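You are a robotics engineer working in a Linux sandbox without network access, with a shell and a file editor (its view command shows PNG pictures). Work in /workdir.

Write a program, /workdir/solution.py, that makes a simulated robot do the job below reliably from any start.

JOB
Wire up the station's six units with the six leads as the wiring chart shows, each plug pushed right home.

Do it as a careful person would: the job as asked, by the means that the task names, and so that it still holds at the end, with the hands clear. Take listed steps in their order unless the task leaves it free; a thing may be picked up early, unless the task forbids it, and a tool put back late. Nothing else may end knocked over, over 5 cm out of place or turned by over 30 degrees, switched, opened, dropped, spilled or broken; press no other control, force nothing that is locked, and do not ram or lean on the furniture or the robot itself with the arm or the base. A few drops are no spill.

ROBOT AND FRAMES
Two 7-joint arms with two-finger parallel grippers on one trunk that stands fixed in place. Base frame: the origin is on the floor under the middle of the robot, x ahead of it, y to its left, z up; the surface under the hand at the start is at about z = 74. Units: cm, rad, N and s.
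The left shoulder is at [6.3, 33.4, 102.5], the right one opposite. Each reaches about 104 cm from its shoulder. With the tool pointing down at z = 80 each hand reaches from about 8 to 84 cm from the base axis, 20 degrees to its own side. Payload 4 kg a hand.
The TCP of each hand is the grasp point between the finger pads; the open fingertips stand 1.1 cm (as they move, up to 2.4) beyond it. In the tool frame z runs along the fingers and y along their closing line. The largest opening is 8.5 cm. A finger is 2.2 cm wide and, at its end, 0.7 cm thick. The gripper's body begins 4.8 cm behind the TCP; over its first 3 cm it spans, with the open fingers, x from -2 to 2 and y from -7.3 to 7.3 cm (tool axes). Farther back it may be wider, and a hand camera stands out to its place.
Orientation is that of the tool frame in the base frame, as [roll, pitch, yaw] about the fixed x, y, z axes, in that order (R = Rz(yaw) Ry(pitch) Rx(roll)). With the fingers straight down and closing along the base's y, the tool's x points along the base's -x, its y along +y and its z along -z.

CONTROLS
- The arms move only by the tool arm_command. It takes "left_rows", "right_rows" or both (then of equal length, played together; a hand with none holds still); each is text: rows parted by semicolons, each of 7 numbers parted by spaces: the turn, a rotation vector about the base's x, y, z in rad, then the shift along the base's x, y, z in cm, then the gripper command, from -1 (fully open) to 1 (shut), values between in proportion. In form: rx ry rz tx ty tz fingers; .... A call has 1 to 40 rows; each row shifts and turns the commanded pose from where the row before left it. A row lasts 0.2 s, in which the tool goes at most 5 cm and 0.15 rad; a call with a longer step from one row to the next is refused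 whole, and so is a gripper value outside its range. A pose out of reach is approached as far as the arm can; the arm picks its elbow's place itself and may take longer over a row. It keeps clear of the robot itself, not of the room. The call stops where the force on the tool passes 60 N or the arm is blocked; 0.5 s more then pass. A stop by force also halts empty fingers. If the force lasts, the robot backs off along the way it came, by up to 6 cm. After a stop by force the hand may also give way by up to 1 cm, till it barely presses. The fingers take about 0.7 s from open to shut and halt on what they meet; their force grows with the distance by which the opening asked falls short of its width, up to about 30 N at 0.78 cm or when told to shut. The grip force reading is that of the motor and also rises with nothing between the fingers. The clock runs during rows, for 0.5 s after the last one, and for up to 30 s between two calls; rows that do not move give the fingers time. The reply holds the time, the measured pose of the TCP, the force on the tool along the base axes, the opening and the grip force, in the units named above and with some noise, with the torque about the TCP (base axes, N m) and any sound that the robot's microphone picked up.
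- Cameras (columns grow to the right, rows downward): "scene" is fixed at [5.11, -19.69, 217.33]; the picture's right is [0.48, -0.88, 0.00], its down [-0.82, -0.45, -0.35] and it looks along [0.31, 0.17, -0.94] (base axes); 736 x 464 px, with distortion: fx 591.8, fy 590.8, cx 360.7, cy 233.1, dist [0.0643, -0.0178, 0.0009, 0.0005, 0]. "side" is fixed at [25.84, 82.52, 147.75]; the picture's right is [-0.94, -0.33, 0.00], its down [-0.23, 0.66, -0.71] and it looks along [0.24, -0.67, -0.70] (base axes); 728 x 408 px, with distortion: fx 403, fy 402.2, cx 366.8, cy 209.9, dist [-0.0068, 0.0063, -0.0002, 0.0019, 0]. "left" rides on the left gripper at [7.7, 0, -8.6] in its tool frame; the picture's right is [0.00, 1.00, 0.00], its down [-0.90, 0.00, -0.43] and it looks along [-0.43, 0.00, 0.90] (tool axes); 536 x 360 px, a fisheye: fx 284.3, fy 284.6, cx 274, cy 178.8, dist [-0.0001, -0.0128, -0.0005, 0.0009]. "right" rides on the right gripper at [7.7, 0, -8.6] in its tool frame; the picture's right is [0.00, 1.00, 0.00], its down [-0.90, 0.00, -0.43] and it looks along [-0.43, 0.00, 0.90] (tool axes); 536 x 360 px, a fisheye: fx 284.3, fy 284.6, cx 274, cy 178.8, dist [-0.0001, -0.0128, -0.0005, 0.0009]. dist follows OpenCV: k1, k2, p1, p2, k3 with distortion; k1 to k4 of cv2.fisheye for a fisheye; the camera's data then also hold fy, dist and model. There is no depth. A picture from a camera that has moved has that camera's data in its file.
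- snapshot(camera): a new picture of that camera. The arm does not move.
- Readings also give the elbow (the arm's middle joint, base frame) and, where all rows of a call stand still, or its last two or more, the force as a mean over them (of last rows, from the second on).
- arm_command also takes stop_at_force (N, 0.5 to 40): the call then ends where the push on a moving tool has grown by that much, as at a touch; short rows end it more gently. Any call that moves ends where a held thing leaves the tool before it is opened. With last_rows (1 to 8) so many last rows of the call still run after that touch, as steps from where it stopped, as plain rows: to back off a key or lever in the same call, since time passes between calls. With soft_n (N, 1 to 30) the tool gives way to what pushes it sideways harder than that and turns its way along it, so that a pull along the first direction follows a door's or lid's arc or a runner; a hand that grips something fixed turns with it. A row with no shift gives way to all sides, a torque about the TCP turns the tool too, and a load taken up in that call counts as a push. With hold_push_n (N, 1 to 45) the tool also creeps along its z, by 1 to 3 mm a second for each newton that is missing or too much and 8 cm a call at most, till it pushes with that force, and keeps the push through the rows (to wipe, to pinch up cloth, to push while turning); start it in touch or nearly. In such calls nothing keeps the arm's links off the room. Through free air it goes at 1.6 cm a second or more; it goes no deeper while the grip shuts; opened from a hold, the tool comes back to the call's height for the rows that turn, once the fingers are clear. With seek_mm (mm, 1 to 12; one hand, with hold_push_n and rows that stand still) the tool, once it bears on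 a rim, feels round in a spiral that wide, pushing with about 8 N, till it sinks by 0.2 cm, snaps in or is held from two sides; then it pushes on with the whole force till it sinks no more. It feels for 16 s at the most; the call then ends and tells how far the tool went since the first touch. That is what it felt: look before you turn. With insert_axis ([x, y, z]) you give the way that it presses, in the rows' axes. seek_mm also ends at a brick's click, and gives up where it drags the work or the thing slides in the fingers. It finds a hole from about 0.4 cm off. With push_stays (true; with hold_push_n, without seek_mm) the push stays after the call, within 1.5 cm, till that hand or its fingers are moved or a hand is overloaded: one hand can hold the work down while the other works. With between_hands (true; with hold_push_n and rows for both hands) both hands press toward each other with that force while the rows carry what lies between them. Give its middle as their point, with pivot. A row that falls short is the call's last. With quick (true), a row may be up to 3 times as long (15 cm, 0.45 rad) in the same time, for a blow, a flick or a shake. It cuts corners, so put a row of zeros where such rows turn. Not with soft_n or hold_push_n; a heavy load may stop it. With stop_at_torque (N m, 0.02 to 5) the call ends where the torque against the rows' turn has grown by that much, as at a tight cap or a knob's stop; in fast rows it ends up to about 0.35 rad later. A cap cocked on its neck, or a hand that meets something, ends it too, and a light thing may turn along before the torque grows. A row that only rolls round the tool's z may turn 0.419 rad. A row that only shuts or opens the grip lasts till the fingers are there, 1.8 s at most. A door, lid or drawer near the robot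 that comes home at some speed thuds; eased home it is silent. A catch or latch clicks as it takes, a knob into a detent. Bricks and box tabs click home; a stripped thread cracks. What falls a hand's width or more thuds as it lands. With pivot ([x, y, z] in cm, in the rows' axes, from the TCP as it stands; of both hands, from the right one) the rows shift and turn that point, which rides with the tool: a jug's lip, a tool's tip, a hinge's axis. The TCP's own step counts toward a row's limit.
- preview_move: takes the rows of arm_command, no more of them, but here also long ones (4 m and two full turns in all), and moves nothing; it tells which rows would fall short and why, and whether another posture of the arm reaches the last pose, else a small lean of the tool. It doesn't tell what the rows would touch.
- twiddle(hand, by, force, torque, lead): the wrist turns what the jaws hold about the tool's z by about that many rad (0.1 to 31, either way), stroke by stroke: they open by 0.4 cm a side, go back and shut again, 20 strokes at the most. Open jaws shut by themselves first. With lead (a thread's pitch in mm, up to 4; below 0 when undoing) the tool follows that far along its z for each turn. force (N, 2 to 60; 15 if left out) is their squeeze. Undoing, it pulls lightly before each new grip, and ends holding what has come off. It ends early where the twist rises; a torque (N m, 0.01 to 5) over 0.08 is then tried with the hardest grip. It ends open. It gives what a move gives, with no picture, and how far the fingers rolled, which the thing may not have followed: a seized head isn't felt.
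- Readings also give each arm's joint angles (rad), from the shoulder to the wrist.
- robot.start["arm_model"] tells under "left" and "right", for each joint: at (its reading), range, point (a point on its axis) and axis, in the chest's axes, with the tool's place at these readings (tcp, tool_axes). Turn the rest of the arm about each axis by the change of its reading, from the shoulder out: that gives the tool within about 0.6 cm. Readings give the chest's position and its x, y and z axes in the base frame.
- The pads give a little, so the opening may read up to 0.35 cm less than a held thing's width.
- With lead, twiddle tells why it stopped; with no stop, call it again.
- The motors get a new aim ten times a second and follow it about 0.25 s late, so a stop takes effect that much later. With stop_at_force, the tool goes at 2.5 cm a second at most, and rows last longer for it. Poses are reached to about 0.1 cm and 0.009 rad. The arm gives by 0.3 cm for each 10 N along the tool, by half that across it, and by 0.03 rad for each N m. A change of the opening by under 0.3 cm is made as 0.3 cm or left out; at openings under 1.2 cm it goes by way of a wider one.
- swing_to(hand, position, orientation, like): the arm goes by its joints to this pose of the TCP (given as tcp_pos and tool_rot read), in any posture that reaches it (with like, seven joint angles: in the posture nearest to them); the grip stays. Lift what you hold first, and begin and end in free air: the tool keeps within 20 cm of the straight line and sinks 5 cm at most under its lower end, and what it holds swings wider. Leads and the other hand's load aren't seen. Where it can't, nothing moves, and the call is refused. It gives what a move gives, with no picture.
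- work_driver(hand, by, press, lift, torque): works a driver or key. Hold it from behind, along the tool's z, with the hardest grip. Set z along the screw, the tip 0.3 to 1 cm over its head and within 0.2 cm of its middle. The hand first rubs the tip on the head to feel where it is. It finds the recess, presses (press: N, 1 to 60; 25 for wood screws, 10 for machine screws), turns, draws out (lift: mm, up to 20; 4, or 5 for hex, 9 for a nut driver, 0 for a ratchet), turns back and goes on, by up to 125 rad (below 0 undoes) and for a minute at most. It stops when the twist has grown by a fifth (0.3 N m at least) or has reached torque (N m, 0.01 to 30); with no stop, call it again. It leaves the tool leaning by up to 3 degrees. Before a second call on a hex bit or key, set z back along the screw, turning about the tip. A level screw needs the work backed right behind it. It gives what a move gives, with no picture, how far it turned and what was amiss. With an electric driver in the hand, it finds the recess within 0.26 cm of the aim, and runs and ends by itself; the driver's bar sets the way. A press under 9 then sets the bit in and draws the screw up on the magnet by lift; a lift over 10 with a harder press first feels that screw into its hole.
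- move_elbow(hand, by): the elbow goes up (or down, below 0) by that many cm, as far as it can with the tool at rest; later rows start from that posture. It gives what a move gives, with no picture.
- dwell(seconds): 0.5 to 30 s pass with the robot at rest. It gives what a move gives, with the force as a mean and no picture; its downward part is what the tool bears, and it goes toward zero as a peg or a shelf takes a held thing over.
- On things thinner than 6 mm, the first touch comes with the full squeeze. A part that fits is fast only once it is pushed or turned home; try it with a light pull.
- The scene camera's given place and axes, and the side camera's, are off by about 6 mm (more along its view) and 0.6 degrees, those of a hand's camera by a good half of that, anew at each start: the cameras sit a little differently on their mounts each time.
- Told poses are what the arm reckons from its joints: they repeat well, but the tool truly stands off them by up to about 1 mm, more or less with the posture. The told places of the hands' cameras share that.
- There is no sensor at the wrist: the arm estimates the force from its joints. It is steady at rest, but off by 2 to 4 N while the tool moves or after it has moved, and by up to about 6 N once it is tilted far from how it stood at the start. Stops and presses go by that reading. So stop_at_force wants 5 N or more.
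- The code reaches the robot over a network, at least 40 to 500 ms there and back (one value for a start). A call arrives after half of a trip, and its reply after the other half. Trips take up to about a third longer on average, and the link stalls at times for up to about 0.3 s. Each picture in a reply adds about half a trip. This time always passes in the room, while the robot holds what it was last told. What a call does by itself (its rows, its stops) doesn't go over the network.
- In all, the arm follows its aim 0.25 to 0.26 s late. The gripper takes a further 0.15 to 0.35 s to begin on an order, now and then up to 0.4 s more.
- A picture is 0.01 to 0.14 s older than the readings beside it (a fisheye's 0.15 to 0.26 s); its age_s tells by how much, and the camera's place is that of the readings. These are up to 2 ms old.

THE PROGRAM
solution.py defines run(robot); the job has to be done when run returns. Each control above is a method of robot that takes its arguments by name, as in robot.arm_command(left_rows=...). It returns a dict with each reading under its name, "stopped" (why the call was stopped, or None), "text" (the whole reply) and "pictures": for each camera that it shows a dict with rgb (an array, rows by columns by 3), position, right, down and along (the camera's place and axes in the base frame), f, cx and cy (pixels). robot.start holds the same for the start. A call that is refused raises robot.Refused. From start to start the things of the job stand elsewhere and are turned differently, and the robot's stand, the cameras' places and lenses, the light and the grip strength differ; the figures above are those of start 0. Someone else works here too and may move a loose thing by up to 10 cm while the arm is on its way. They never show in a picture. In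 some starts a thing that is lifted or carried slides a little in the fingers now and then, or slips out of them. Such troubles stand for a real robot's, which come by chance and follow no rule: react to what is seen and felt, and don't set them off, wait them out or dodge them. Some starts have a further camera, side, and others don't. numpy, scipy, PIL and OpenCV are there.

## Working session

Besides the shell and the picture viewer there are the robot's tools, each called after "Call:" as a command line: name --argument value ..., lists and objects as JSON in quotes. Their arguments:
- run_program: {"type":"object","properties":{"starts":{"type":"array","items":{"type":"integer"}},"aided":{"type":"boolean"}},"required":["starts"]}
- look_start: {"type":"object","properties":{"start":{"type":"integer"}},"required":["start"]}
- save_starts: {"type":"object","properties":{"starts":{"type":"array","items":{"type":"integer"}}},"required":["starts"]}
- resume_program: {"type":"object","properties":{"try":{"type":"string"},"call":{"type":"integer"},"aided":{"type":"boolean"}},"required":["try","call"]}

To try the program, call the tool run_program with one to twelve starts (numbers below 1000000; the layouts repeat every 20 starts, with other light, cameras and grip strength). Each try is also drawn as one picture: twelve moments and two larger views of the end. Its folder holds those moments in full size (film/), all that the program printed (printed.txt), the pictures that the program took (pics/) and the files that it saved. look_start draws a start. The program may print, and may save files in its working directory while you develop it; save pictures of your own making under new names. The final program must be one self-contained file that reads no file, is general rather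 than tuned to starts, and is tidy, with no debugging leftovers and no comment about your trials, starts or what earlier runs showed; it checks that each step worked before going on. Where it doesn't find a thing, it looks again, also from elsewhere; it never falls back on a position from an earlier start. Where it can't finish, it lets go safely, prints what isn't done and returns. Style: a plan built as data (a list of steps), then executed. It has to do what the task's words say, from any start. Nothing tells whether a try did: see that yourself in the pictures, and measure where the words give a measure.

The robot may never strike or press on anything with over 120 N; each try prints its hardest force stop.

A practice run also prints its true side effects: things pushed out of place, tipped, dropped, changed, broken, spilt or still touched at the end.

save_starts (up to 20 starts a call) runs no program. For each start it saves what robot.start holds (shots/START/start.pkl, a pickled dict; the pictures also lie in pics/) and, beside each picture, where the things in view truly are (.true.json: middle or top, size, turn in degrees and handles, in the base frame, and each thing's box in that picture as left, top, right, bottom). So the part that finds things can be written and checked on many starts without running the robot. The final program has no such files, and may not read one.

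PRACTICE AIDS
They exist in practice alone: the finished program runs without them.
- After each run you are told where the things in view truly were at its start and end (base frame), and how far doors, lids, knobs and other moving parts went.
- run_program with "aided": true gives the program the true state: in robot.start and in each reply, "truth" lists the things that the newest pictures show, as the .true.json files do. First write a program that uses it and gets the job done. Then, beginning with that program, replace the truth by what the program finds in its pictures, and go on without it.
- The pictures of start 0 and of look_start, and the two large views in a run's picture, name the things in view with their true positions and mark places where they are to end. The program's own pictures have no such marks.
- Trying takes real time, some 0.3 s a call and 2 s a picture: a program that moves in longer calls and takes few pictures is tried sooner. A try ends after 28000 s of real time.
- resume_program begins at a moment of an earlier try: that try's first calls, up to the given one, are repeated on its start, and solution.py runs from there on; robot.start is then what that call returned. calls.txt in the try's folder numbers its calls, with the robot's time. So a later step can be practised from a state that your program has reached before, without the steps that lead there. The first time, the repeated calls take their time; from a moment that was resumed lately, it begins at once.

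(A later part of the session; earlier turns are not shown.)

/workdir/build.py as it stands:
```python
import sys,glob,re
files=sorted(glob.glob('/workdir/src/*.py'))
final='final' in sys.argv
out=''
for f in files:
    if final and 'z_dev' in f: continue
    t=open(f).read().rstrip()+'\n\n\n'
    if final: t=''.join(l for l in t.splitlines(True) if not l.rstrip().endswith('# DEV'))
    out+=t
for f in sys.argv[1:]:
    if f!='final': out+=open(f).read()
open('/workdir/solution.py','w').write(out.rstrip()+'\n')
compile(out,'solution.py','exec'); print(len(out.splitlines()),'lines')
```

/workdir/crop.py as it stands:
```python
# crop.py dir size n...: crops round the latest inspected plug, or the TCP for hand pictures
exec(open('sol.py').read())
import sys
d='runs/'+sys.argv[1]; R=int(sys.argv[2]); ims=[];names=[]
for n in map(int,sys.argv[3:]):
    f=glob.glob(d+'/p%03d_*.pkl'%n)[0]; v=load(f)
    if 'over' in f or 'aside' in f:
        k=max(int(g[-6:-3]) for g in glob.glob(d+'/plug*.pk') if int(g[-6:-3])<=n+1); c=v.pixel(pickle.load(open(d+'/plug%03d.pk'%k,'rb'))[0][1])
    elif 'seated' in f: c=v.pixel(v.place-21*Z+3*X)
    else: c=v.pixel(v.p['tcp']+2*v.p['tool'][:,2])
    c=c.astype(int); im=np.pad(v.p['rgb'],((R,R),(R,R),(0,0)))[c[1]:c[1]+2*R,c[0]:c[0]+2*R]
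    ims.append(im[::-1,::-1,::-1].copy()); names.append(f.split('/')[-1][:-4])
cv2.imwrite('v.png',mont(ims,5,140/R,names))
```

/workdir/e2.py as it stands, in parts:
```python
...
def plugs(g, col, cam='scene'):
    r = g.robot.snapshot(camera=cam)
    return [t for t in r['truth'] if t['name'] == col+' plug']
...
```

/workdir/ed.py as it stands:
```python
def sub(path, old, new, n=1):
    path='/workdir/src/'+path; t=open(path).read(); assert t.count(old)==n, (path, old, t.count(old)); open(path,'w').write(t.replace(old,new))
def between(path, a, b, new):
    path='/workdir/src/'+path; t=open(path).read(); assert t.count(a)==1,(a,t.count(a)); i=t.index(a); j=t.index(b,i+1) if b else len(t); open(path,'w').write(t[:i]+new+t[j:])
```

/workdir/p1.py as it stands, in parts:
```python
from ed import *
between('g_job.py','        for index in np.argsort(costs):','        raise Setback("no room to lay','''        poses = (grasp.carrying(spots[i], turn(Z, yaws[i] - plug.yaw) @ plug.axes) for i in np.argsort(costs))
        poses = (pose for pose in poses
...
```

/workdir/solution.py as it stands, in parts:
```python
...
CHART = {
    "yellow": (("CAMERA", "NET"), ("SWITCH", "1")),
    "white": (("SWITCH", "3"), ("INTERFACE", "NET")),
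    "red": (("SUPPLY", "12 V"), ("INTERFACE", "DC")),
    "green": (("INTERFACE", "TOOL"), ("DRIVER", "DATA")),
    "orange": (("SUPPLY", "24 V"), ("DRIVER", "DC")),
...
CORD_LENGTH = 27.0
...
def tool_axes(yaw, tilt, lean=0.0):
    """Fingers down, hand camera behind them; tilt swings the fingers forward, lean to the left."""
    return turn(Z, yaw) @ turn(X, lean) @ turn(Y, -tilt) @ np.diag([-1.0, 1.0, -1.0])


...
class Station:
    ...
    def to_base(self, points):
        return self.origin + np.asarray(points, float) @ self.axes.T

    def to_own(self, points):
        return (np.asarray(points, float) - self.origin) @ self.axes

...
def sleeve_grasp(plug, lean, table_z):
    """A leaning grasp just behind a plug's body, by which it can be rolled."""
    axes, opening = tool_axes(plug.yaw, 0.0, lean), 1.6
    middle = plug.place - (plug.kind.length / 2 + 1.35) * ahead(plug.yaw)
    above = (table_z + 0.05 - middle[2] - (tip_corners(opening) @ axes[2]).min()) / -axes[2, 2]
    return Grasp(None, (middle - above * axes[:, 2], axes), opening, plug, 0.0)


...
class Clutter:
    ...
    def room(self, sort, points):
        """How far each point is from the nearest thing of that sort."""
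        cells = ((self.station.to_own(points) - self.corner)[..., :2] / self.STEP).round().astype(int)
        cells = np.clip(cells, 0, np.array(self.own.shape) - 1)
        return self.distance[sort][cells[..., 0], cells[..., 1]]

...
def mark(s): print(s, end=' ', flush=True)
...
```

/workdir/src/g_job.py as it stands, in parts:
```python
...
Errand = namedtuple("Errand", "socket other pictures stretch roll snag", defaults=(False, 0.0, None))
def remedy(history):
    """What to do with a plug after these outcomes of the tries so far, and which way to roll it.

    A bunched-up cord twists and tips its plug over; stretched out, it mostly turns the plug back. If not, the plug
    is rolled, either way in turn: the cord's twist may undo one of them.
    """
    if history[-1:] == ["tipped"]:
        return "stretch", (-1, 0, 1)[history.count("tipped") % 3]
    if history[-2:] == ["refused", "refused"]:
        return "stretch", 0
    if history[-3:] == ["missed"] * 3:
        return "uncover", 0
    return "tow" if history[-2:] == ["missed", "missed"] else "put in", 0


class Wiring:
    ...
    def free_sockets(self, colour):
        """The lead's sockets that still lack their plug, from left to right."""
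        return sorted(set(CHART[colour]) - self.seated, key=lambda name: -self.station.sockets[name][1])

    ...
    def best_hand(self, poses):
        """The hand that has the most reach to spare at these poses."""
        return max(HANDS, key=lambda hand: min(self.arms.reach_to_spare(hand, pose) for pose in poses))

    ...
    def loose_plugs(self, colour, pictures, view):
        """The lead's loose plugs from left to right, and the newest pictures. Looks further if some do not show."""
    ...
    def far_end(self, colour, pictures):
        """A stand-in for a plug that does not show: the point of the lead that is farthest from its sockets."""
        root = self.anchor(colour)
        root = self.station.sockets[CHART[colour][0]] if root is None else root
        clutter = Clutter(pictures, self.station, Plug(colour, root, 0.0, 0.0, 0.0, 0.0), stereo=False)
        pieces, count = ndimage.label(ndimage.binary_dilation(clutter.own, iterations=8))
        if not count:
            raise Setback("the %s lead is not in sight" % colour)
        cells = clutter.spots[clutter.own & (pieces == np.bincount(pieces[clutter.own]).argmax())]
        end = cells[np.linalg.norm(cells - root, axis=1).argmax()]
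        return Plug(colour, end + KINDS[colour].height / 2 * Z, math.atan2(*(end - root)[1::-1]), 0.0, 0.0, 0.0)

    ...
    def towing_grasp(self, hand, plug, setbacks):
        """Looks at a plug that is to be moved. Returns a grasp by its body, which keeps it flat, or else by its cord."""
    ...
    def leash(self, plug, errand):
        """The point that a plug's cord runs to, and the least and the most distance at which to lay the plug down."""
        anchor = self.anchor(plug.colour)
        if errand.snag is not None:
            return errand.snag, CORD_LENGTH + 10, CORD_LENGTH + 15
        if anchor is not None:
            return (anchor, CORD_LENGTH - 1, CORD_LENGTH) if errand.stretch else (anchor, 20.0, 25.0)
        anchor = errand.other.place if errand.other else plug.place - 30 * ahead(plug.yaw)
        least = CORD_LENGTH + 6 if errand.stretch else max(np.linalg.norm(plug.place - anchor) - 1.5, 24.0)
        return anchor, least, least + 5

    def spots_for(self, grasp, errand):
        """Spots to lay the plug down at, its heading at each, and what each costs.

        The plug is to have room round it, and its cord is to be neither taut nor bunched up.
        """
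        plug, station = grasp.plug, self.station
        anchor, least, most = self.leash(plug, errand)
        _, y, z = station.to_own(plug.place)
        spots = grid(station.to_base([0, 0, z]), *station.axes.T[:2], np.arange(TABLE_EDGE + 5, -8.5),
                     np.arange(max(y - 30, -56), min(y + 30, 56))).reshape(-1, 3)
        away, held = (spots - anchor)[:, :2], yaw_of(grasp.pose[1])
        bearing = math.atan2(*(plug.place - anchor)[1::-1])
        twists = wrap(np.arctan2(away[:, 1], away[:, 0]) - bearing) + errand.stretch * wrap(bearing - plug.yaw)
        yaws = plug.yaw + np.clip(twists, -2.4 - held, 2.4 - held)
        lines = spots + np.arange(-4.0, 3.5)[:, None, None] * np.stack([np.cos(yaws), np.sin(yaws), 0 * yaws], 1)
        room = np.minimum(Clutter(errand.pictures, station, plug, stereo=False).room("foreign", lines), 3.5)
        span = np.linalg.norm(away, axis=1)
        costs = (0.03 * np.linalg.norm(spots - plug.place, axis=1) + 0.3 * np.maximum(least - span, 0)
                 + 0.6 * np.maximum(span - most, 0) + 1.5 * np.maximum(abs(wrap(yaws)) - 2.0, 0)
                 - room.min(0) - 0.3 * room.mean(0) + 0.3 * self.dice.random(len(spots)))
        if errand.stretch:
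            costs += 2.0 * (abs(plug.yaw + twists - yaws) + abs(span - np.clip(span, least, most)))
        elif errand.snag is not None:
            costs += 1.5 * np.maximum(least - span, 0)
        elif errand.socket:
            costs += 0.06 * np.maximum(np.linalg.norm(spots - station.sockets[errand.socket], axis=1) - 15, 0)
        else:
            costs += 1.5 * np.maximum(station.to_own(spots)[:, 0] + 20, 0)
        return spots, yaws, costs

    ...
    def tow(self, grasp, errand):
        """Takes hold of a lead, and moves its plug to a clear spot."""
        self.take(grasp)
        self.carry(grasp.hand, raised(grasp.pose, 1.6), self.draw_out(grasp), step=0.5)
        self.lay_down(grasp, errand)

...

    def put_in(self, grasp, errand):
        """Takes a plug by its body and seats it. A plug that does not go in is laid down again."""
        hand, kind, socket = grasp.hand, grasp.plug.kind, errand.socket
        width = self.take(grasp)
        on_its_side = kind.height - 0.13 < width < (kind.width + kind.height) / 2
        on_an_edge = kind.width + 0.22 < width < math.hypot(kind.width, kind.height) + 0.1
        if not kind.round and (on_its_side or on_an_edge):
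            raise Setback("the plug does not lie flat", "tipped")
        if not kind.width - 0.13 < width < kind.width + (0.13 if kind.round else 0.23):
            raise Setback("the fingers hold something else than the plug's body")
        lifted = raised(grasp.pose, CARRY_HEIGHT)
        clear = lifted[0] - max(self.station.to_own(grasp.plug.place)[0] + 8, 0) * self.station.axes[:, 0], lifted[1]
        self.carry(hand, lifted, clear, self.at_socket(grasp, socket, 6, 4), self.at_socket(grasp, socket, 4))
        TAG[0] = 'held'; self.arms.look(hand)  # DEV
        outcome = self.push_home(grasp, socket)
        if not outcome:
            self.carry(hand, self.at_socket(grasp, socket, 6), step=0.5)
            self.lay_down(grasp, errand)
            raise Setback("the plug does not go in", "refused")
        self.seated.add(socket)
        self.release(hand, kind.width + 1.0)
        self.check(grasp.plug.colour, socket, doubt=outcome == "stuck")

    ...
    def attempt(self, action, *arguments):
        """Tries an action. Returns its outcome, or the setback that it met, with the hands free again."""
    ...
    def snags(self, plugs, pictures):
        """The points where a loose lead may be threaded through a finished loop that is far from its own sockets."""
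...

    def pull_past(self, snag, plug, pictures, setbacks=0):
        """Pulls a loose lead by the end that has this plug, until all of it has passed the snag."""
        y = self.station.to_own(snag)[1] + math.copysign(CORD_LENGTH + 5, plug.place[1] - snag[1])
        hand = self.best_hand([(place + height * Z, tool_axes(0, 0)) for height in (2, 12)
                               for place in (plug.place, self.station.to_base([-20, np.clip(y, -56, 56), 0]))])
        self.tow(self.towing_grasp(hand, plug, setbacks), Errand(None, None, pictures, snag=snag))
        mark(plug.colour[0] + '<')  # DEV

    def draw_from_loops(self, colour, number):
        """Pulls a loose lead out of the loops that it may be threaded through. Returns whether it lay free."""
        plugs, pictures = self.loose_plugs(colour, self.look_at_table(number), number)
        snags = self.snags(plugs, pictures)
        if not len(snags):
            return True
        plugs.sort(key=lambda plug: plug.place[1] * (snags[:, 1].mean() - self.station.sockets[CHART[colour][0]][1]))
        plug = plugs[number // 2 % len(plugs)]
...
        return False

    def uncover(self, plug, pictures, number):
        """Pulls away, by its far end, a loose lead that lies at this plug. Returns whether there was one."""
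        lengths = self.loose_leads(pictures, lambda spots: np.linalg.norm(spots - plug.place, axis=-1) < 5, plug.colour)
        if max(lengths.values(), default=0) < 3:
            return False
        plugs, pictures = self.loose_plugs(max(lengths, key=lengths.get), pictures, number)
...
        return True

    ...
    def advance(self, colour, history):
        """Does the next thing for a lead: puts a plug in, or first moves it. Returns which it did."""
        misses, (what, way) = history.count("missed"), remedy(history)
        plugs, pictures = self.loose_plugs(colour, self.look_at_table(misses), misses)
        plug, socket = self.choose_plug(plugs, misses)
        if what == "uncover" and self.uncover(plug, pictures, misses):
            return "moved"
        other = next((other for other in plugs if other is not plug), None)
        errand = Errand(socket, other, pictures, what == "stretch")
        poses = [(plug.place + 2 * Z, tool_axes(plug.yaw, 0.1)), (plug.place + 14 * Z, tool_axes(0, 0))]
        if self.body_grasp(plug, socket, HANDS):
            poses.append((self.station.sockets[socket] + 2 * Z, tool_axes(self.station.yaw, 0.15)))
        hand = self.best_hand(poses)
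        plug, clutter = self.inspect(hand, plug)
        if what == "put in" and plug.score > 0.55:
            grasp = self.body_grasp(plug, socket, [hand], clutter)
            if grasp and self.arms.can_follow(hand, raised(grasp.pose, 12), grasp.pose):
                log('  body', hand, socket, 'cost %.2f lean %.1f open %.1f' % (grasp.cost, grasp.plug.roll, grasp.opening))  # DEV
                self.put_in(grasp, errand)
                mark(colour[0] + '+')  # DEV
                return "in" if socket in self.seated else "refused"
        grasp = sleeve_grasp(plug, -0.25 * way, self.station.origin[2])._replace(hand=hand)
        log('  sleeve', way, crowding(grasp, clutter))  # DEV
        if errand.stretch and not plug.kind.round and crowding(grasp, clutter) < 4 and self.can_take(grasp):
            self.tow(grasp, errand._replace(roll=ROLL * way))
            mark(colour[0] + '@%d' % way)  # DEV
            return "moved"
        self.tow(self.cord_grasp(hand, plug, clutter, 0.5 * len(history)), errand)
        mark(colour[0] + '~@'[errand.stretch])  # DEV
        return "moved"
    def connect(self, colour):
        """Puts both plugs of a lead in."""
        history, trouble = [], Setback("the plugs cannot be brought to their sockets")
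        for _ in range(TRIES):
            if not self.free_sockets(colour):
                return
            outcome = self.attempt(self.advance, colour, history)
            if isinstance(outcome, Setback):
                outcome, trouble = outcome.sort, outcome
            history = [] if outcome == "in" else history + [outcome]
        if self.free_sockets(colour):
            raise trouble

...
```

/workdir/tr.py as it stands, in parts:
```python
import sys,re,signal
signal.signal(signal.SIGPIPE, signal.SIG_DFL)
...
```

Call:
run_program --starts '[65,85,102,122,100,107,97,75,70,72]'

```text
start 65: the program ran to its end; ended at 943 s after 559 calls; force stops 0; side effects: none; picture: runs/027_start65/film.png
truly, at the start (base frame, cm): yellow lead middle [44.3, 1.4, 74.3]; yellow plug middle [48.0, 17.3, 74.7], turned -13.0 degrees; yellow plug middle [40.5, -14.4, 74.7], turned 167.0 degrees; white lead middle [34.8, 13.8, 74.3]; white plug middle [32.3, 29.9, 74.7], turned 10.0 degrees; white plug middle [37.7, -2.2, 74.7], turned -170.0 degrees; red lead middle [40.2, 21.0, 74.2]; red plug middle [39.7, 36.9, 74.6], turned 2.0 degrees; red plug middle [41.1, 4.9, 74.6], turned -177.0 degrees; green lead middle [51.6, -32.5, 74.2]; green plug middle [53.7, -16.7, 74.5], turned -8.0 degrees; green plug middle [49.4, -48.3, 74.5], turned 172.0 degrees; orange lead middle [44.2, -32.8, 74.2]; orange plug middle [49.4, -17.7, 74.6], turned -19.0 degrees; orange plug middle [39.1, -47.9, 74.6], turned 161.0 degrees; black lead middle [30.9, -31.2, 74.2]
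truly, at the end (base frame, cm): yellow lead middle [46.9, 23.0, 76.5]; yellow plug middle [55.5, 26.5, 78.0], turned -90.0 degrees; yellow plug middle [55.5, 16.5, 78.0], turned -90.0 degrees; white lead middle [46.8, 4.1, 76.3]; white plug middle [55.5, 8.5, 78.0], turned -90.0 degrees; white plug middle [55.5, -0.7, 78.0], turned -90.0 degrees; red lead middle [47.0, -11.5, 76.7]; red plug middle [55.3, -5.0, 78.0], turned -90.0 degrees; red plug middle [55.3, -18.7, 78.0], turned -90.0 degrees; green lead middle [48.8, -20.9, 76.9]; green plug middle [55.2, -9.3, 78.0], turned -90.0 degrees; green plug middle [55.3, -32.5, 78.0], turned -90.0 degrees; orange lead middle [47.1, -31.4, 76.8]; orange plug middle [55.3, -23.3, 78.0], turned -90.0 degrees; orange plug middle [55.3, -36.5, 78.0], turned -90.0 degrees; black lead middle [46.7, -46.9, 76.6]
y+ y~ y~ y~ y+ r> w+ w+ o> g+ g+ o+ o+ b+ b+ r< r+ r+ All twelve plugs are in.
t 942.9

start 85: the program ran to its end; ended at 1060 s after 581 calls; force stops 0; side effects: none; picture: runs/027_start85/film.png
truly, at the start (base frame, cm): yellow lead middle [44.3, 1.4, 74.3]; yellow plug middle [48.0, 17.2, 74.7], turned -13.0 degrees; yellow plug middle [40.5, -14.4, 74.7], turned 167.0 degrees; white lead middle [34.8, 13.8, 74.3]; white plug middle [32.3, 29.9, 74.7], turned 10.0 degrees; white plug middle [37.7, -2.2, 74.7], turned -170.0 degrees; red lead middle [40.2, 21.0, 74.2]; red plug middle [39.7, 36.8, 74.6], turned 2.0 degrees; red plug middle [41.1, 4.9, 74.6], turned -178.0 degrees; green lead middle [51.6, -32.5, 74.2]; green plug middle [53.7, -16.8, 74.5], turned -8.0 degrees; green plug middle [49.4, -48.4, 74.5], turned 172.0 degrees; orange lead middle [44.2, -32.8, 74.2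]; orange plug middle [49.4, -17.7, 74.6], turned -19.0 degrees; orange plug middle [39.1, -47.9, 74.6], turned 161.0 degrees; black lead middle [30.9, -31.2, 74.2]
truly, at the end (base frame, cm): yellow lead middle [46.7, 22.3, 76.6]; yellow plug middle [55.5, 26.5, 78.0], turned -90.0 degrees; yellow plug middle [55.5, 16.5, 78.0], turned -90.0 degrees; white lead middle [46.8, 2.5, 76.4]; white plug middle [55.6, 8.5, 78.0], turned -90.0 degrees; white plug middle [55.5, -0.7, 78.0], turned -89.0 degrees; red lead middle [46.5, -12.1, 77.0]; red plug middle [55.3, -5.0, 78.0], turned 90.0 degrees; red plug middle [55.3, -18.7, 78.0], turned 90.0 degrees; green lead middle [48.7, -20.9, 77.1]; green plug middle [55.2, -9.3, 78.1], turned -90.0 degrees; green plug middle [55.2, -32.5, 78.0], turned -90.0 degrees; orange lead middle [47.1, -31.3, 76.8]; orange plug middle [55.3, -23.3, 78.0], turned -90.0 degrees; orange plug middle [55.3, -36.5, 78.0], turned -90.0 degrees; black lead middle [46.7, -47.0, 76.5]
y+ !(plug does not lie flat) y@ !(plug does not lie flat) y@ y+ r> w+ w+ o> g+ g+ o+ o+ b+ b+ r< r< r+ r+ All twelve plugs are in.
t 1059.6

start 102: the program ran to its end; ended at 750 s after 462 calls; force stops 0; side effects: none; picture: runs/027_start102/film.png
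truly, at the start (base frame, cm): yellow lead middle [45.4, 15.8, 74.4]; yellow plug middle [45.2, 31.5, 74.8], turned -5.0 degrees; yellow plug middle [46.4, 0.0, 74.7], turned -177.0 degrees; white lead middle [42.0, 23.8, 74.4]; white plug middle [41.1, 39.9, 74.7], turned 5.0 degrees; white plug middle [43.6, 7.7, 74.7], turned -173.0 degrees; red lead middle [33.7, 18.5, 74.2]; red plug middle [35.0, 34.3, 74.6], turned -4.0 degrees; red plug middle [32.8, 2.4, 74.6], turned 176.0 degrees; green lead middle [47.9, -19.1, 74.2]; green plug middle [51.7, -3.6, 74.5], turned -14.0 degrees; green plug middle [44.0, -34.6, 74.5], turned 166.0 degrees; orange lead middle [37.1, -17.8, 74.2]; orange plug middle [39.6, -2.0, 74.6], turned -9.0 degrees; orange plug middle [34.6, -33.6, 74.6], turned 171.0 degrees; black lead middle [39.5, -30.0, 74.3]
truly, at the end (base frame, cm): yellow lead middle [46.8, 31.1, 76.2]; yellow plug middle [55.5, 36.5, 78.0], turned -89.0 degrees; yellow plug middle [55.5, 26.5, 78.0], turned -90.0 degrees; white lead middle [47.0, 14.7, 76.5]; white plug middle [55.5, 18.5, 78.0], turned -90.0 degrees; white plug middle [55.5, 9.3, 78.1], turned -90.0 degrees; red lead middle [47.0, -1.4, 76.7]; red plug middle [55.3, 5.0, 78.0], turned -90.0 degrees; red plug middle [55.3, -8.7, 78.0], turned -90.0 degrees; green lead middle [48.8, -10.8, 76.8]; green plug middle [55.2, 0.7, 78.0], turned -90.0 degrees; green plug middle [55.2, -22.5, 78.0], turned -91.0 degrees; orange lead middle [48.2, -22.6, 76.3]; orange plug middle [55.3, -13.3, 78.0], turned -90.0 degrees; orange plug middle [55.3, -26.5, 78.0], turned -90.0 degrees; black lead middle [46.9, -34.7, 76.7]
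w> y+ y+ w< w+ w+ g+ g+ o+ o+ b+ b+ r+ r+ All twelve plugs are in.
t 749.6

start 122: the program ran to its end; ended at 771 s after 498 calls; force stops 0; side effects: none; picture: runs/027_start122/film.png
truly, at the start (base frame, cm): yellow lead middle [45.4, 15.8, 74.4]; yellow plug middle [45.2, 31.5, 74.8], turned -5.0 degrees; yellow plug middle [46.4, 0.0, 74.7], turned -177.0 degrees; white lead middle [42.0, 23.8, 74.4]; white plug middle [41.1, 39.8, 74.7], turned 5.0 degrees; white plug middle [43.6, 7.7, 74.7], turned -173.0 degrees; red lead middle [33.7, 18.4, 74.2]; red plug middle [35.0, 34.2, 74.6], turned -4.0 degrees; red plug middle [32.8, 2.4, 74.6], turned 176.0 degrees; green lead middle [47.9, -19.1, 74.2]; green plug middle [51.7, -3.7, 74.5], turned -14.0 degrees; green plug middle [44.0, -34.6, 74.5], turned 166.0 degrees; orange lead middle [37.1, -17.8, 74.2]; orange plug middle [39.6, -2.0, 74.6], turned -9.0 degrees; orange plug middle [34.6, -33.6, 74.6], turned 171.0 degrees; black lead middle [39.4, -30.0, 74.3]
truly, at the end (base frame, cm): yellow lead middle [46.6, 31.2, 76.1]; yellow plug middle [55.5, 36.5, 78.0], turned -90.0 degrees; yellow plug middle [55.5, 26.5, 78.0], turned -90.0 degrees; white lead middle [47.0, 14.7, 76.6]; white plug middle [55.5, 18.5, 78.0], turned -90.0 degrees; white plug middle [55.5, 9.3, 78.0], turned -90.0 degrees; red lead middle [47.0, -1.5, 76.9]; red plug middle [55.3, 5.0, 78.0], turned -90.0 degrees; red plug middle [55.3, -8.7, 78.1], turned -90.0 degrees; green lead middle [48.8, -10.9, 76.9]; green plug middle [55.2, 0.7, 78.0], turned -90.0 degrees; green plug middle [55.2, -22.5, 78.0], turned -90.0 degrees; orange lead middle [48.1, -22.6, 76.3]; orange plug middle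 [55.3, -13.3, 78.0], turned -90.0 degrees; orange plug middle [55.3, -26.5, 78.0], turned -90.0 degrees; black lead middle [46.9, -34.6, 76.7]
w> y+ y+ w< w+ w+ g+ g+ o+ o+ !(lead caught or slipped) b+ b+ r+ r+ All twelve plugs are in.
t 770.6

start 100: the program ran to its end; ended at 917 s after 584 calls; force stops 0; side effects: none; picture: runs/027_start100/film.png
truly, at the start (base frame, cm): yellow lead middle [51.6, 29.4, 74.5]; yellow plug middle [55.3, 45.3, 74.7], turned -8.0 degrees; yellow plug middle [50.6, 13.1, 74.7], turned 172.0 degrees; white lead middle [48.4, 14.3, 74.3]; white plug middle [47.9, 30.5, 74.8], turned 6.0 degrees; white plug middle [51.9, -1.7, 74.7], turned -173.0 degrees; red lead middle [44.7, 35.8, 74.2]; red plug middle [38.6, 50.4, 74.6], turned 23.0 degrees; red plug middle [51.2, 21.1, 74.6], turned -157.0 degrees; green lead middle [46.8, -26.3, 74.2]; green plug middle [44.0, -10.6, 74.5], turned 10.0 degrees; green plug middle [49.5, -42.0, 74.5], turned -170.0 degrees; orange lead middle [40.0, -19.8, 74.2]; orange plug middle [38.4, -4.0, 74.6], turned 6.0 degrees; orange plug middle [41.6, -35.7, 74.6], turned -174.0 degrees; black lead middle [39.3, -17.7, 74.3]
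truly, at the end (base frame, cm): yellow lead middle [46.8, 32.2, 76.8]; yellow plug middle [55.5, 36.5, 78.0], turned -90.0 degrees; yellow plug middle [55.5, 26.5, 78.0], turned -90.0 degrees; white lead middle [47.0, 14.8, 76.3]; white plug middle [55.5, 18.5, 78.0], turned -90.0 degrees; white plug middle [55.5, 9.3, 78.0], turned -90.0 degrees; red lead middle [46.6, -2.1, 77.5]; red plug middle [55.3, 5.0, 78.0], turned 90.0 degrees; red plug middle [55.3, -8.7, 77.9], turned 90.0 degrees; green lead middle [48.8, -10.8, 76.9]; green plug middle [55.2, 0.7, 78.0], turned -89.0 degrees; green plug middle [55.3, -22.5, 78.0], turned -90.0 degrees; orange lead middle [47.3, -21.0, 76.2]; orange plug middle [55.3, -13.3, 78.0], turned -90.0 degrees; orange plug middle [55.3, -26.5, 78.0], turned -90.0 degrees; black lead middle [46.7, -34.4, 76.7]
w> w> r> y+ y+ w+ w~ w+ g+ g+ !(he plug does not go in) o+ o+ b< b+ b+ r< r+ r+ All twelve plugs are in.
t 917.2

start 107: the program ran to its end; ended at 824 s after 526 calls; force stops 0; side effects: none; picture: runs/027_start107/film.png
truly, at the start (base frame, cm): yellow lead middle [50.5, 32.3, 74.4]; yellow plug middle [57.6, 46.7, 74.7], turned -20.0 degrees; yellow plug middle [46.6, 16.1, 74.7], turned 160.0 degrees; white lead middle [33.5, 21.6, 74.3]; white plug middle [36.5, 36.8, 74.7], turned 10.0 degrees; white plug middle [24.9, 8.5, 74.7], turned 146.0 degrees; red lead middle [33.9, 10.9, 74.4]; red plug middle [28.8, 26.0, 74.6], turned 17.0 degrees; red plug middle [39.5, -4.2, 74.6], turned -163.0 degrees; green lead middle [43.3, -18.9, 74.2]; green plug middle [47.2, -3.5, 74.5], turned -15.0 degrees; green plug middle [39.2, -34.4, 74.5], turned 165.0 degrees; orange lead middle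 [43.8, -31.2, 74.2]; orange plug middle [47.7, -15.7, 74.6], turned -14.0 degrees; orange plug middle [39.9, -46.7, 74.6], turned 166.0 degrees; black lead middle [27.9, -17.7, 74.2]
truly, at the end (base frame, cm): yellow lead middle [42.1, 33.4, 76.3]; yellow plug middle [50.5, 36.5, 78.0], turned -90.0 degrees; yellow plug middle [50.5, 26.5, 78.0], turned -90.0 degrees; white lead middle [42.2, 12.6, 76.5]; white plug middle [50.5, 18.5, 78.0], turned -89.0 degrees; white plug middle [50.5, 9.2, 78.0], turned -88.0 degrees; red lead middle [41.5, -2.0, 77.2]; red plug middle [50.3, 5.0, 78.0], turned 90.0 degrees; red plug middle [50.3, -8.7, 78.0], turned 90.0 degrees; green lead middle [43.8, -10.9, 77.0]; green plug middle [50.2, 0.7, 78.0], turned -90.0 degrees; green plug middle [50.2, -22.5, 78.0], turned -90.0 degrees; orange lead middle [42.1, -21.2, 76.7]; orange plug middle [50.3, -13.3, 78.0], turned -90.0 degrees; orange plug middle [50.3, -26.5, 78.0], turned -90.0 degrees; black lead middle [41.7, -37.0, 76.6]
y+ y~ y+ w~ w+ w+ r> o> g+ g+ o+ o+ b+ b+ r< r+ r+ All twelve plugs are in.
t 824.0

start 97: the program ran to its end; ended at 847 s after 527 calls; force stops 0; side effects: none; picture: runs/027_start97/film.png
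truly, at the start (base frame, cm): yellow lead middle [54.2, 23.2, 74.4]; yellow plug middle [58.9, 38.8, 74.8], turned -16.0 degrees; yellow plug middle [49.6, 7.6, 74.7], turned 164.0 degrees; white lead middle [57.1, 31.2, 74.3]; white plug middle [54.6, 47.2, 74.7], turned 10.0 degrees; white plug middle [60.0, 15.2, 74.7], turned -170.0 degrees; red lead middle [39.4, 25.6, 74.2]; red plug middle [40.6, 41.4, 74.6], turned -4.0 degrees; red plug middle [38.6, 9.5, 74.6], turned 176.0 degrees; green lead middle [57.5, -28.5, 74.2]; green plug middle [57.2, -12.6, 74.5], turned 1.0 degrees; green plug middle [57.6, -44.5, 74.5], turned -179.0 degrees; orange lead middle [38.5, -15.9, 74.4]; orange plug middle [35.7, -0.2, 74.6], turned 11.0 degrees; orange plug middle [41.5, -31.5, 74.6], turned -171.0 degrees; black lead middle [37.0, -27.2, 74.2]
truly, at the end (base frame, cm): yellow lead middle [51.7, 26.6, 76.5]; yellow plug middle [60.5, 31.5, 78.0], turned -90.0 degrees; yellow plug middle [60.5, 21.5, 78.1], turned -88.0 degrees; white lead middle [52.3, 9.8, 76.5]; white plug middle [60.5, 13.5, 78.0], turned -91.0 degrees; white plug middle [60.5, 4.3, 78.0], turned -90.0 degrees; red lead middle [52.0, -6.4, 76.7]; red plug middle [60.3, 0.0, 78.0], turned -90.0 degrees; red plug middle [60.3, -13.7, 78.0], turned -90.0 degrees; green lead middle [53.9, -15.8, 76.8]; green plug middle [60.3, -4.3, 78.0], turned -90.0 degrees; green plug middle [60.3, -27.5, 78.0], turned -90.0 degrees; orange lead middle [52.1, -26.2, 76.6]; orange plug middle [60.3, -18.3, 77.9], turned -90.0 degrees; orange plug middle [60.3, -31.5, 78.0], turned -90.0 degrees; black lead middle [51.7, -42.0, 76.6]
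w> y+ y+ w< w+ w+ g~ g+ g+ o+ o~ o+ b+ b+ r+ r+ All twelve plugs are in.
t 846.8

start 75: the program ran to its end; ended at 833 s after 475 calls; force stops 0; side effects: none; picture: runs/027_start75/film.png
truly, at the start (base frame, cm): yellow lead middle [64.6, 16.1, 74.3]; yellow plug middle [65.9, 32.3, 74.7], turned -4.0 degrees; yellow plug middle [63.2, -0.1, 74.7], turned 175.0 degrees; white lead middle [52.6, 18.7, 74.3]; white plug middle [52.9, 34.9, 74.7], turned -1.0 degrees; white plug middle [52.6, 2.5, 74.7], turned 179.0 degrees; red lead middle [44.1, 26.9, 74.2]; red plug middle [45.1, 42.7, 74.6], turned -3.0 degrees; red plug middle [43.4, 10.8, 74.6], turned 177.0 degrees; green lead middle [53.9, -21.0, 74.2]; green plug middle [53.7, -5.1, 74.5], turned 0.0 degrees; green plug middle [53.9, -37.0, 74.5], turned -180.0 degrees; orange lead middle [49.2, -27.2, 74.2]; orange plug middle [49.1, -11.2, 74.6], turned 1.0 degrees; orange plug middle [49.3, -43.2, 74.6], turned -179.0 degrees; black lead middle [43.1, -20.1, 74.2]
truly, at the end (base frame, cm): yellow lead middle [56.9, 33.2, 76.6]; yellow plug middle [65.5, 36.5, 78.1], turned -90.0 degrees; yellow plug middle [65.5, 26.5, 78.0], turned -90.0 degrees; white lead middle [57.0, 14.6, 76.8]; white plug middle [65.5, 18.5, 78.1], turned -90.0 degrees; white plug middle [65.5, 9.3, 78.0], turned -90.0 degrees; red lead middle [57.0, -1.4, 76.8]; red plug middle [65.3, 5.0, 78.0], turned -90.0 degrees; red plug middle [65.3, -8.7, 78.0], turned -90.0 degrees; green lead middle [58.8, -10.8, 77.0]; green plug middle [65.2, 0.7, 78.0], turned -90.0 degrees; green plug middle [65.3, -22.5, 78.0], turned -90.0 degrees; orange lead middle [57.1, -21.2, 76.8]; orange plug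 middle [65.3, -13.3, 78.0], turned -90.0 degrees; orange plug middle [65.3, -26.5, 78.0], turned -90.0 degrees; black lead middle [56.7, -37.0, 76.5]
w> y~ y+ y~ y+ w+ w+ g+ g+ o+ o+ b+ b+ r+ r+ All twelve plugs are in.
t 832.7

start 70: the program ran to its end; ended at 767 s after 444 calls; force stops 0; side effects: none; picture: runs/027_start70/film.png
truly, at the start (base frame, cm): yellow lead middle [57.9, 19.7, 74.5]; yellow plug middle [62.4, 35.0, 74.7], turned -9.0 degrees; yellow plug middle [57.1, 3.0, 74.7], turned 171.0 degrees; white lead middle [55.4, 10.7, 74.3]; white plug middle [58.8, 26.6, 74.7], turned -11.0 degrees; white plug middle [52.4, -5.3, 74.7], turned 169.0 degrees; red lead middle [36.0, 9.0, 74.2]; red plug middle [37.2, 24.9, 74.6], turned -3.0 degrees; red plug middle [35.3, -7.0, 74.6], turned 177.0 degrees; green lead middle [57.6, -40.4, 74.2]; green plug middle [57.3, -24.5, 74.5], turned 1.0 degrees; green plug middle [57.7, -56.4, 74.5], turned -179.0 degrees; orange lead middle [41.8, -35.6, 74.4]; orange plug middle [41.1, -19.8, 74.6], turned -2.0 degrees; orange plug middle [40.2, -51.8, 74.6], turned 178.0 degrees; black lead middle [43.6, -28.7, 74.2]
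truly, at the end (base frame, cm): yellow lead middle [52.0, 23.3, 76.9]; yellow plug middle [60.5, 26.5, 78.0], turned -90.0 degrees; yellow plug middle [60.5, 16.5, 78.1], turned -90.0 degrees; white lead middle [52.1, 4.6, 76.7]; white plug middle [60.5, 8.5, 78.1], turned -90.0 degrees; white plug middle [60.5, -0.7, 78.0], turned -90.0 degrees; red lead middle [52.0, -11.4, 76.7]; red plug middle [60.3, -5.0, 78.0], turned -90.0 degrees; red plug middle [60.3, -18.7, 78.0], turned -90.0 degrees; green lead middle [53.8, -20.8, 76.9]; green plug middle [60.2, -9.3, 78.0], turned -90.0 degrees; green plug middle [60.3, -32.5, 78.0], turned -91.0 degrees; orange lead middle [52.1, -31.1, 76.9]; orange plug middle [60.3, -23.3, 78.0], turned -90.0 degrees; orange plug middle [60.3, -36.5, 78.0], turned -90.0 degrees; black lead middle [51.7, -47.0, 76.7]
w> y+ y+ w+ w+ g+ g+ o+ o~ o+ b+ b+ r+ r+ All twelve plugs are in.
t 766.6

start 72: the program ran to its end; ended at 860 s after 494 calls; force stops 0; side effects: none; picture: runs/027_start72/film.png
truly, at the start (base frame, cm): yellow lead middle [61.5, 2.7, 74.3]; yellow plug middle [63.3, 18.8, 74.7], turned -7.0 degrees; yellow plug middle [59.5, -13.4, 74.7], turned 171.0 degrees; white lead middle [56.6, -4.5, 74.3]; white plug middle [59.5, 11.3, 74.7], turned -12.0 degrees; white plug middle [54.2, -20.5, 74.7], turned 170.0 degrees; red lead middle [46.1, 6.0, 74.2]; red plug middle [46.3, 21.9, 74.6], turned 0.0 degrees; red plug middle [46.2, -10.1, 74.6], turned 180.0 degrees; green lead middle [60.4, -33.4, 74.2]; green plug middle [63.5, -17.7, 74.5], turned -7.0 degrees; green plug middle [59.6, -49.3, 74.5], turned 173.0 degrees; orange lead middle [63.1, -42.8, 74.2]; orange plug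 middle [62.3, -26.9, 74.6], turned 3.0 degrees; orange plug middle [64.0, -58.8, 74.6], turned -177.0 degrees; black lead middle [42.5, -33.8, 74.2]
truly, at the end (base frame, cm): yellow lead middle [56.9, 17.9, 76.8]; yellow plug middle [65.5, 21.5, 78.1], turned -90.0 degrees; yellow plug middle [65.5, 11.5, 78.0], turned -90.0 degrees; white lead middle [57.0, -0.4, 76.7]; white plug middle [65.5, 3.5, 78.0], turned -90.0 degrees; white plug middle [65.5, -5.7, 78.0], turned -90.0 degrees; red lead middle [57.0, -16.4, 76.8]; red plug middle [65.3, -10.0, 78.0], turned -89.0 degrees; red plug middle [65.3, -23.7, 78.0], turned -90.0 degrees; green lead middle [58.6, -25.8, 76.9]; green plug middle [65.2, -14.3, 78.0], turned -90.0 degrees; green plug middle [65.3, -37.5, 78.0], turned -91.0 degrees; orange lead middle [57.2, -36.3, 76.8]; orange plug middle [65.3, -28.3, 78.0], turned -90.0 degrees; orange plug middle [65.3, -41.5, 78.0], turned -90.0 degrees; black lead middle [56.7, -52.0, 76.6]
w> y+ y+ w+ w+ o> o> g+ g~ g+ o+ o+ b+ b+ r+ r+ All twelve plugs are in.
t 859.8
```

```bash
cd /workdir && cp -r src old/src_027; python3 tr.py runs/027_start85 | grep -vE "down \[|seek True" | sed -n 9,44p | cut -c1-140; python3 tr.py runs/027_start65 | grep -vE "down \[|seek True|fit " | sed -n 14,34p | cut -c1-140; python3 tr.py runs/027_start100 | grep -B14 -A6 "does not go in" | cut -c1-140
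```

```text
012 013 #### room for yellow []
014 015 ## yellow [([-16.2, -2.8], -1.81, 0.87), ([-8.7, 28.6], 1.31, 0.82)]
016 017  fit 0.84 0.84
 body left ('CAMERA', 'NET') cost 0.00 lean 0.0 open 2.9
018  width 1.53
020  seated ('CAMERA', 'NET') 0.95 [0.07 0. 0. ]
021 022 ## yellow [([-16.7, 13.6], -1.56, 0.89)]
023 024  fit 0.88 0.88
 body left ('SWITCH', '1') cost 0.82 lean 0.0 open 2.9
025  width 2.01
 SETBACK Setback('the plug does not lie flat')
026 027 ## yellow [([-16.9, 13.7], -1.57, 0.9)]
028 029  fit 0.83 0.83
 sleeve 0 12.6
 cord left cost 3.68 open 1.8 [-13.8 25.2 2.4] yaw -2.19
030  width 0.24
 spot [-7.6 23.1 2.4] yaw -2.22 span 26.3 swerve 0.0 refused 0
031 032 033 ## yellow [([-16.4, 13.9], -1.91, 0.87)]
034 035  fit 0.83 0.87
 body left ('SWITCH', '1') cost 0.50 lean 0.0 open 2.9
036  width 2.01
 SETBACK Setback('the plug does not lie flat')
037 038 ## yellow [([-16.7, 14.0], -1.77, 0.87)]
039 040  fit 0.84 0.84
 sleeve 1 12.6
 cord left cost 4.72 open 1.9 [-15.9 20.8 2.4] yaw -1.83
041  width 0.37
 spot [-10.7 17.9 2.4] yaw -1.61 span 27.0 swerve 0.0 refused 0
042 043 044 ## yellow [([-12.9, 11.8], -1.8, 0.85)]
045 046  fit 0.85 0.85
 body left ('SWITCH', '1') cost 0.00 lean 0.0 open 2.9
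047  width 1.53
049  seated ('SWITCH', '1') 0.94 [ 0.08 -0. 0. ]
050 051 ## white [([-19.2, 9.2], -1.36, 0.87), ([-24.6, 41.9], 1.74, 0.86)]
 snag yellow 0.0 0.0 0.0
052 053 #### room for white ['red']
021 022 ## yellow [([-16.8, 13.6], -1.59, 0.9)]
 sleeve 0 12.6
 cord left cost 2.67 open 1.9 [-13.7 25. 2.4] yaw -2.21
025  width 0.27
 spot [-9.7 28.3 2.4] yaw -1.89 span 21.4 swerve 0.0 refused 0
026 027 028 ## yellow [([-17.1, 17.5], -1.51, 0.89)]
 sleeve 0 3.6
 cord left cost 2.84 open 1.9 [-15.3 28.6 2.4] yaw -2.15
031  width 0.35
 spot [-11.5 27.5 2.4] yaw -1.77 span 21.4 swerve 0.0 refused 0
032 033 034 ## yellow [([-12.6, 15.9], -1.45, 0.84)]
 sleeve 0 2.4000000000000004
 cord left cost 4.13 open 1.8 [-12.7 19.1 2.4] yaw -1.57
037  width 0.59
 spot [-14.7 19.1 2.4] yaw -1.67 span 22.7 swerve 0.0 refused 0
038 039 040 ## yellow [([-14.4, 15.9], -1.37, 0.87)]
 body left ('SWITCH', '1') cost 0.00 lean 0.0 open 2.9
043  width 1.49
045  seated ('SWITCH', '1') 0.94 [ 0.08 -0. 0. ]
046 047 ## white [([-19.1, 9.2], -1.4, 0.88), ([-24.6, 41.8], 1.74, 0.88)]
 snag yellow 0.0 0.0 0.0
094 095 ## orange [([-15.2, -34.3], -1.48, 0.88), ([-18.4, -2.4], 1.67, 0.89)]
096 097  fit 0.75 0.84
 body right ('DRIVER', 'DC') cost 0.00 lean 0.0 open 2.6
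 down [ 0.03 0.03 -0.03]
098  width 1.21
099  seek False [ 1.01 0.29 -0.28]
     t=514.0 right n=14 F [-4.6, -1.1, 0.1] w 1.15 ["row 7: the force "]
 push False [ 1.02 0.27 -0.24]
100  seek False [ 0.94 0.11 -0.3 ]
     t=538.6 right n=14 F [-4.0, 0.0, 2.0] w 1.15 ["row 8: the force "]
 push False [ 1. 0.13 -0.3 ]
101  spot [-12.1 -31.3 2.9] yaw -1.37 span 30.2 swerve 0.0 refused 0
102      t=553.0 right n=16 F [-2.0, 1.3, -2.8] w 1.15 ["row 13: the force "]
     t=553.9 right n=5  F [0.0, 1.4, -1.3] w 1.15 ["row 2: the force "]
 SETBACK Setback('the plug does not go in')
103 104 ## orange [([-11.7, -33.3], -1.1, 0.87), ([-18.5, -3.2], 2.01, 0.89)]
105 106  fit 0.79 0.89
 body right ('DRIVER', 'DC') cost 0.00 lean 0.0 open 2.6
 down [0.04 0.03 0.02]
107  width 1.15
108  seek True [ 0.18 0. -0. ]
```

```bash
cd /workdir && python3 crop.py 027_start85 110 23 25 28 30 34 36 39 41 45 47 && cp v.png v2.png && python3 crop.py 027_start100 110 96 97 98 99 100 101 102 105 107 108 && python3 -c "
import cv2,numpy as np
cv2.imwrite('v.png',np.vstack([cv2.imread('v2.png'),cv2.imread('v.png')]))"
```

```text
(no output)
```

View /workdir/v.png

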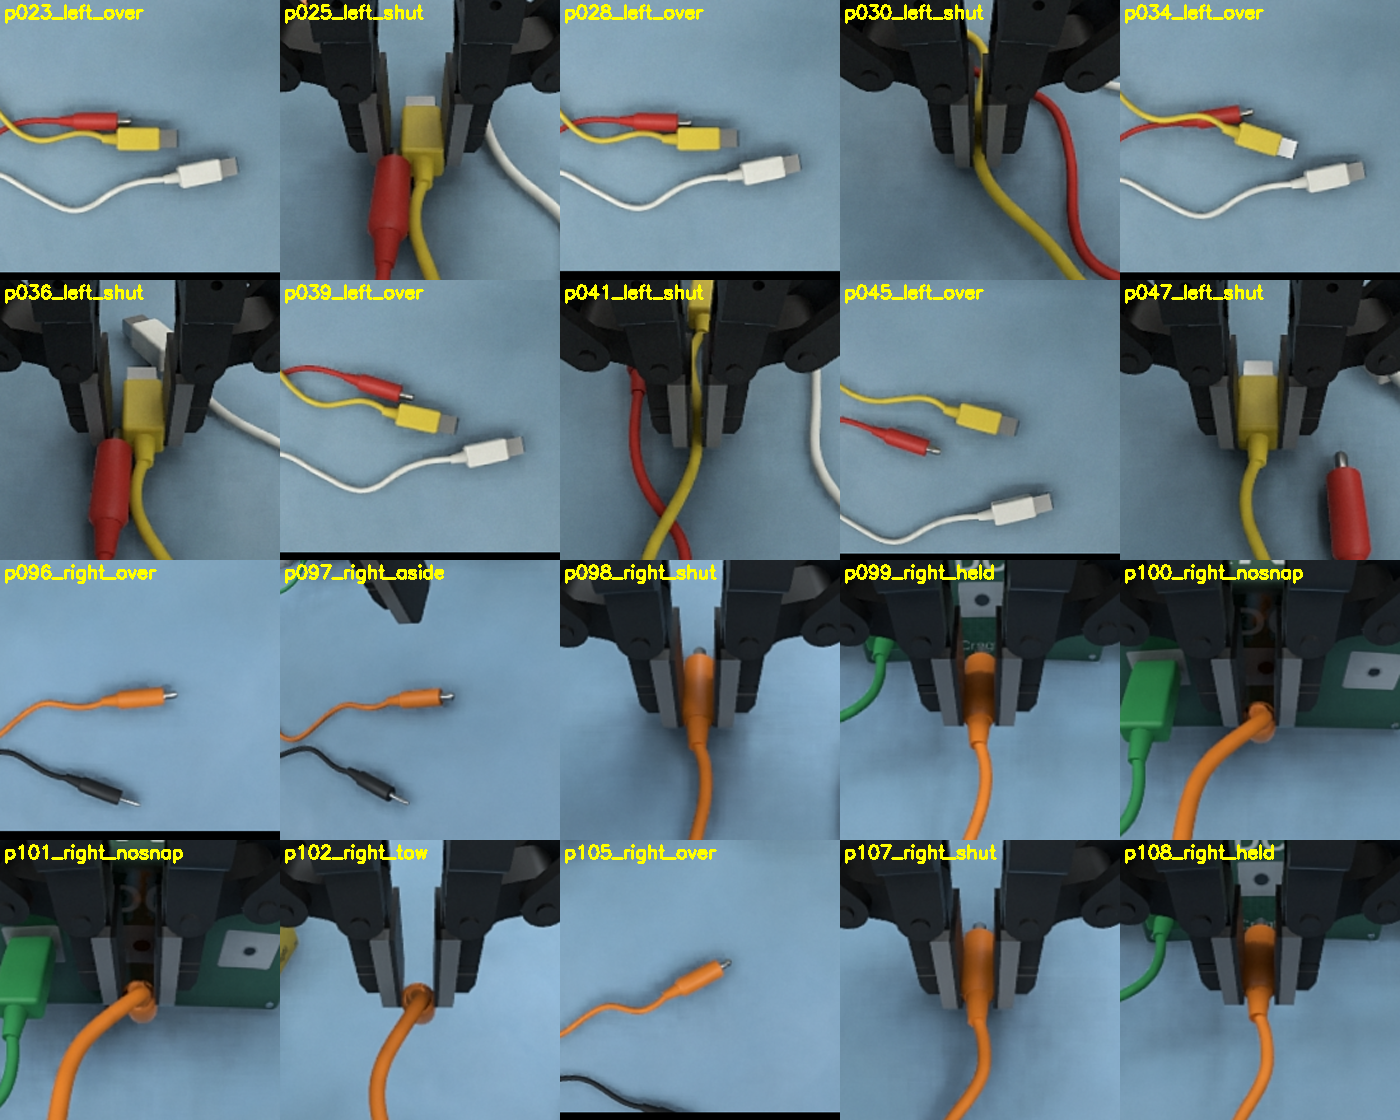

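```bash
cd /workdir && cat > /tmp/e.py <<'EOF'
from ed import *
sub('g_job.py','''    if history[-3:] == ["missed"] * 3:
        return "uncover", 0
''','')
sub('g_job.py','''        if what == "uncover" and self.uncover(plug, pictures, misses):
            return "moved"
''','')
sub('g_job.py','''                self.put_in(grasp, errand)
''','''                self.put_in(grasp, errand, crowded=clutter.room("thick", plug.place) < 2.5)
''')
sub('g_job.py','''        grasp = sleeve_grasp(plug, -0.25 * way''','''        if not errand.stretch and len(history) > 1 and "uncovered" not in history[-3:] and self.uncover(plug, pictures):
            return "uncovered"
        grasp = sleeve_grasp(plug, -0.25 * way''')
sub('g_job.py','def put_in(self, grasp, errand):','def put_in(self, grasp, errand, crowded):')
sub('g_job.py','''        """Takes a plug by its body and seats it. A plug that does not go in is laid down again."""
''','''        """Takes a plug by its body and seats it. A plug that does not go in is laid down again.

        The width of the grip tells whether the plug lies flat, unless another plug is near enough to be caught too.
        """
''')
sub('g_job.py','(on_its_side or on_an_edge)','(on_its_side or on_an_edge and not crowded)')
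sub('g_job.py','def uncover(self, plug, pictures, number):','def uncover(self, plug, pictures):')
sub('g_job.py','''        plugs, pictures = self.loose_plugs(max(lengths, key=lengths.get), pictures, number)
        self.pull_past(plug.place, max(plugs, key=lambda end: np.linalg.norm(end.place - plug.place)), pictures)
''','''        plugs, pictures = self.loose_plugs(max(lengths, key=lengths.get), pictures, 0)
        self.pull(max(plugs, key=lambda end: np.linalg.norm(end.place - plug.place)),
                  Errand(None, None, pictures, snag=plug.place))
''')
between('g_job.py','    def pull_past(','        mark(plug.colour[0] + \'<\')','''    def pull(self, plug, errand, setbacks=0):
        """Pulls a loose lead by the end that has this plug, until all of it has passed the errand's snag."""
        y = self.station.to_own(errand.snag)[1] + math.copysign(CORD_LENGTH + 5, plug.place[1] - errand.snag[1])
        hand = self.best_hand([(place + height * Z, tool_axes(0, 0)) for height in (2, 12)
                               for place in (plug.place, self.station.to_base([-20, np.clip(y, -56, 56), 0]))])
        self.tow(self.towing_grasp(hand, plug, setbacks), errand)
''')
sub('g_job.py','''        self.pull_past(snags[cdist(snags, [plug.place]).argmin()], plug, pictures, number)
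''','''        self.pull(plug, Errand(socket, None, pictures, snag=snags[cdist(snags, [plug.place]).argmin()]), number)
''')
sub('g_job.py','''        plugs.sort(key=lambda plug: plug.place[1] * (snags[:, 1].mean() - self.station.sockets[CHART[colour][0]][1]))
''','''        socket = max(CHART[colour], key=lambda name: np.linalg.norm(self.station.sockets[name] - snags.mean(0)))
        plugs.sort(key=lambda plug: plug.place[1] * (snags[:, 1].mean() - self.station.sockets[socket][1]))
''')
sub('g_job.py','''        elif errand.snag is not None:
            costs += 1.5 * np.maximum(least - span, 0)
''','')
sub('g_job.py','''        if errand.stretch:
            costs += 2.0''','''        if errand.snag is not None:
            costs += 1.5 * np.maximum(least - span, 0)
        if errand.stretch:
            costs += 2.0''')
sub('g_job.py','''"the %s lead is not in sight" % colour)''','''"the %s lead is not in sight" % colour, "lost")''')
sub('g_job.py','''            if not self.free_sockets(colour):
                return
            outcome = self.attempt(self.advance''','''            if not self.free_sockets(colour) or history.count("lost") > 2:
                break
            outcome = self.attempt(self.advance''')
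EOF
PYTHONPATH=. python3 /tmp/e.py && python3 build.py && awk 'length>120 && !/# DEV/' solution.py | head
```

```text
1592 lines
        """Looks at a plug that is to be moved. Returns a grasp by its body, which keeps it flat, or else by its cord."""
    extra = [l[:150] for l in r['text'].split('\n') if not any(l.startswith(k) for k in ('left_', 'right_', 'chest', 't:', 'left joints', 'right joints'))]
        _LOG.write('t=%.1f %s n=%d d=%s o=%.2f %s -> %s %s F %s T %s w %.2f gf %.1f J %s %s\n' % (r['t'], h, len(p), np.sum(p, 0).round(2).tolist(), arms.opening[h], options or '', r[h+'_tcp_pos'], r[h+'_tool_rot'], r[h+'_ft_force'], r[h+'_ft_torque'], r[h+'_grip_width'], r[h+'_grasp_force'], np.round(r[h+'_joint angles'], 1).tolist(), extra))
    p = dict(r['pictures'][h]); p['tcp'], p['tool'] = arms.pose(h); p['width'] = arms.width(h); p['truth'] = r.get('truth'); p['mount'] = arms.mount[h].copy(); p['hand'] = h; p['t'] = arms.reply['t']
    return 'err %s yaw %.2f pitch %.2f tilt %s size %s' % (((plug.place-t['centre']) @ turn(Z, plug.yaw)).round(2), wrap(plug.yaw-math.radians(t['yaw']+90)), plug.pitch, t.get('tilt'), t['size'])
```

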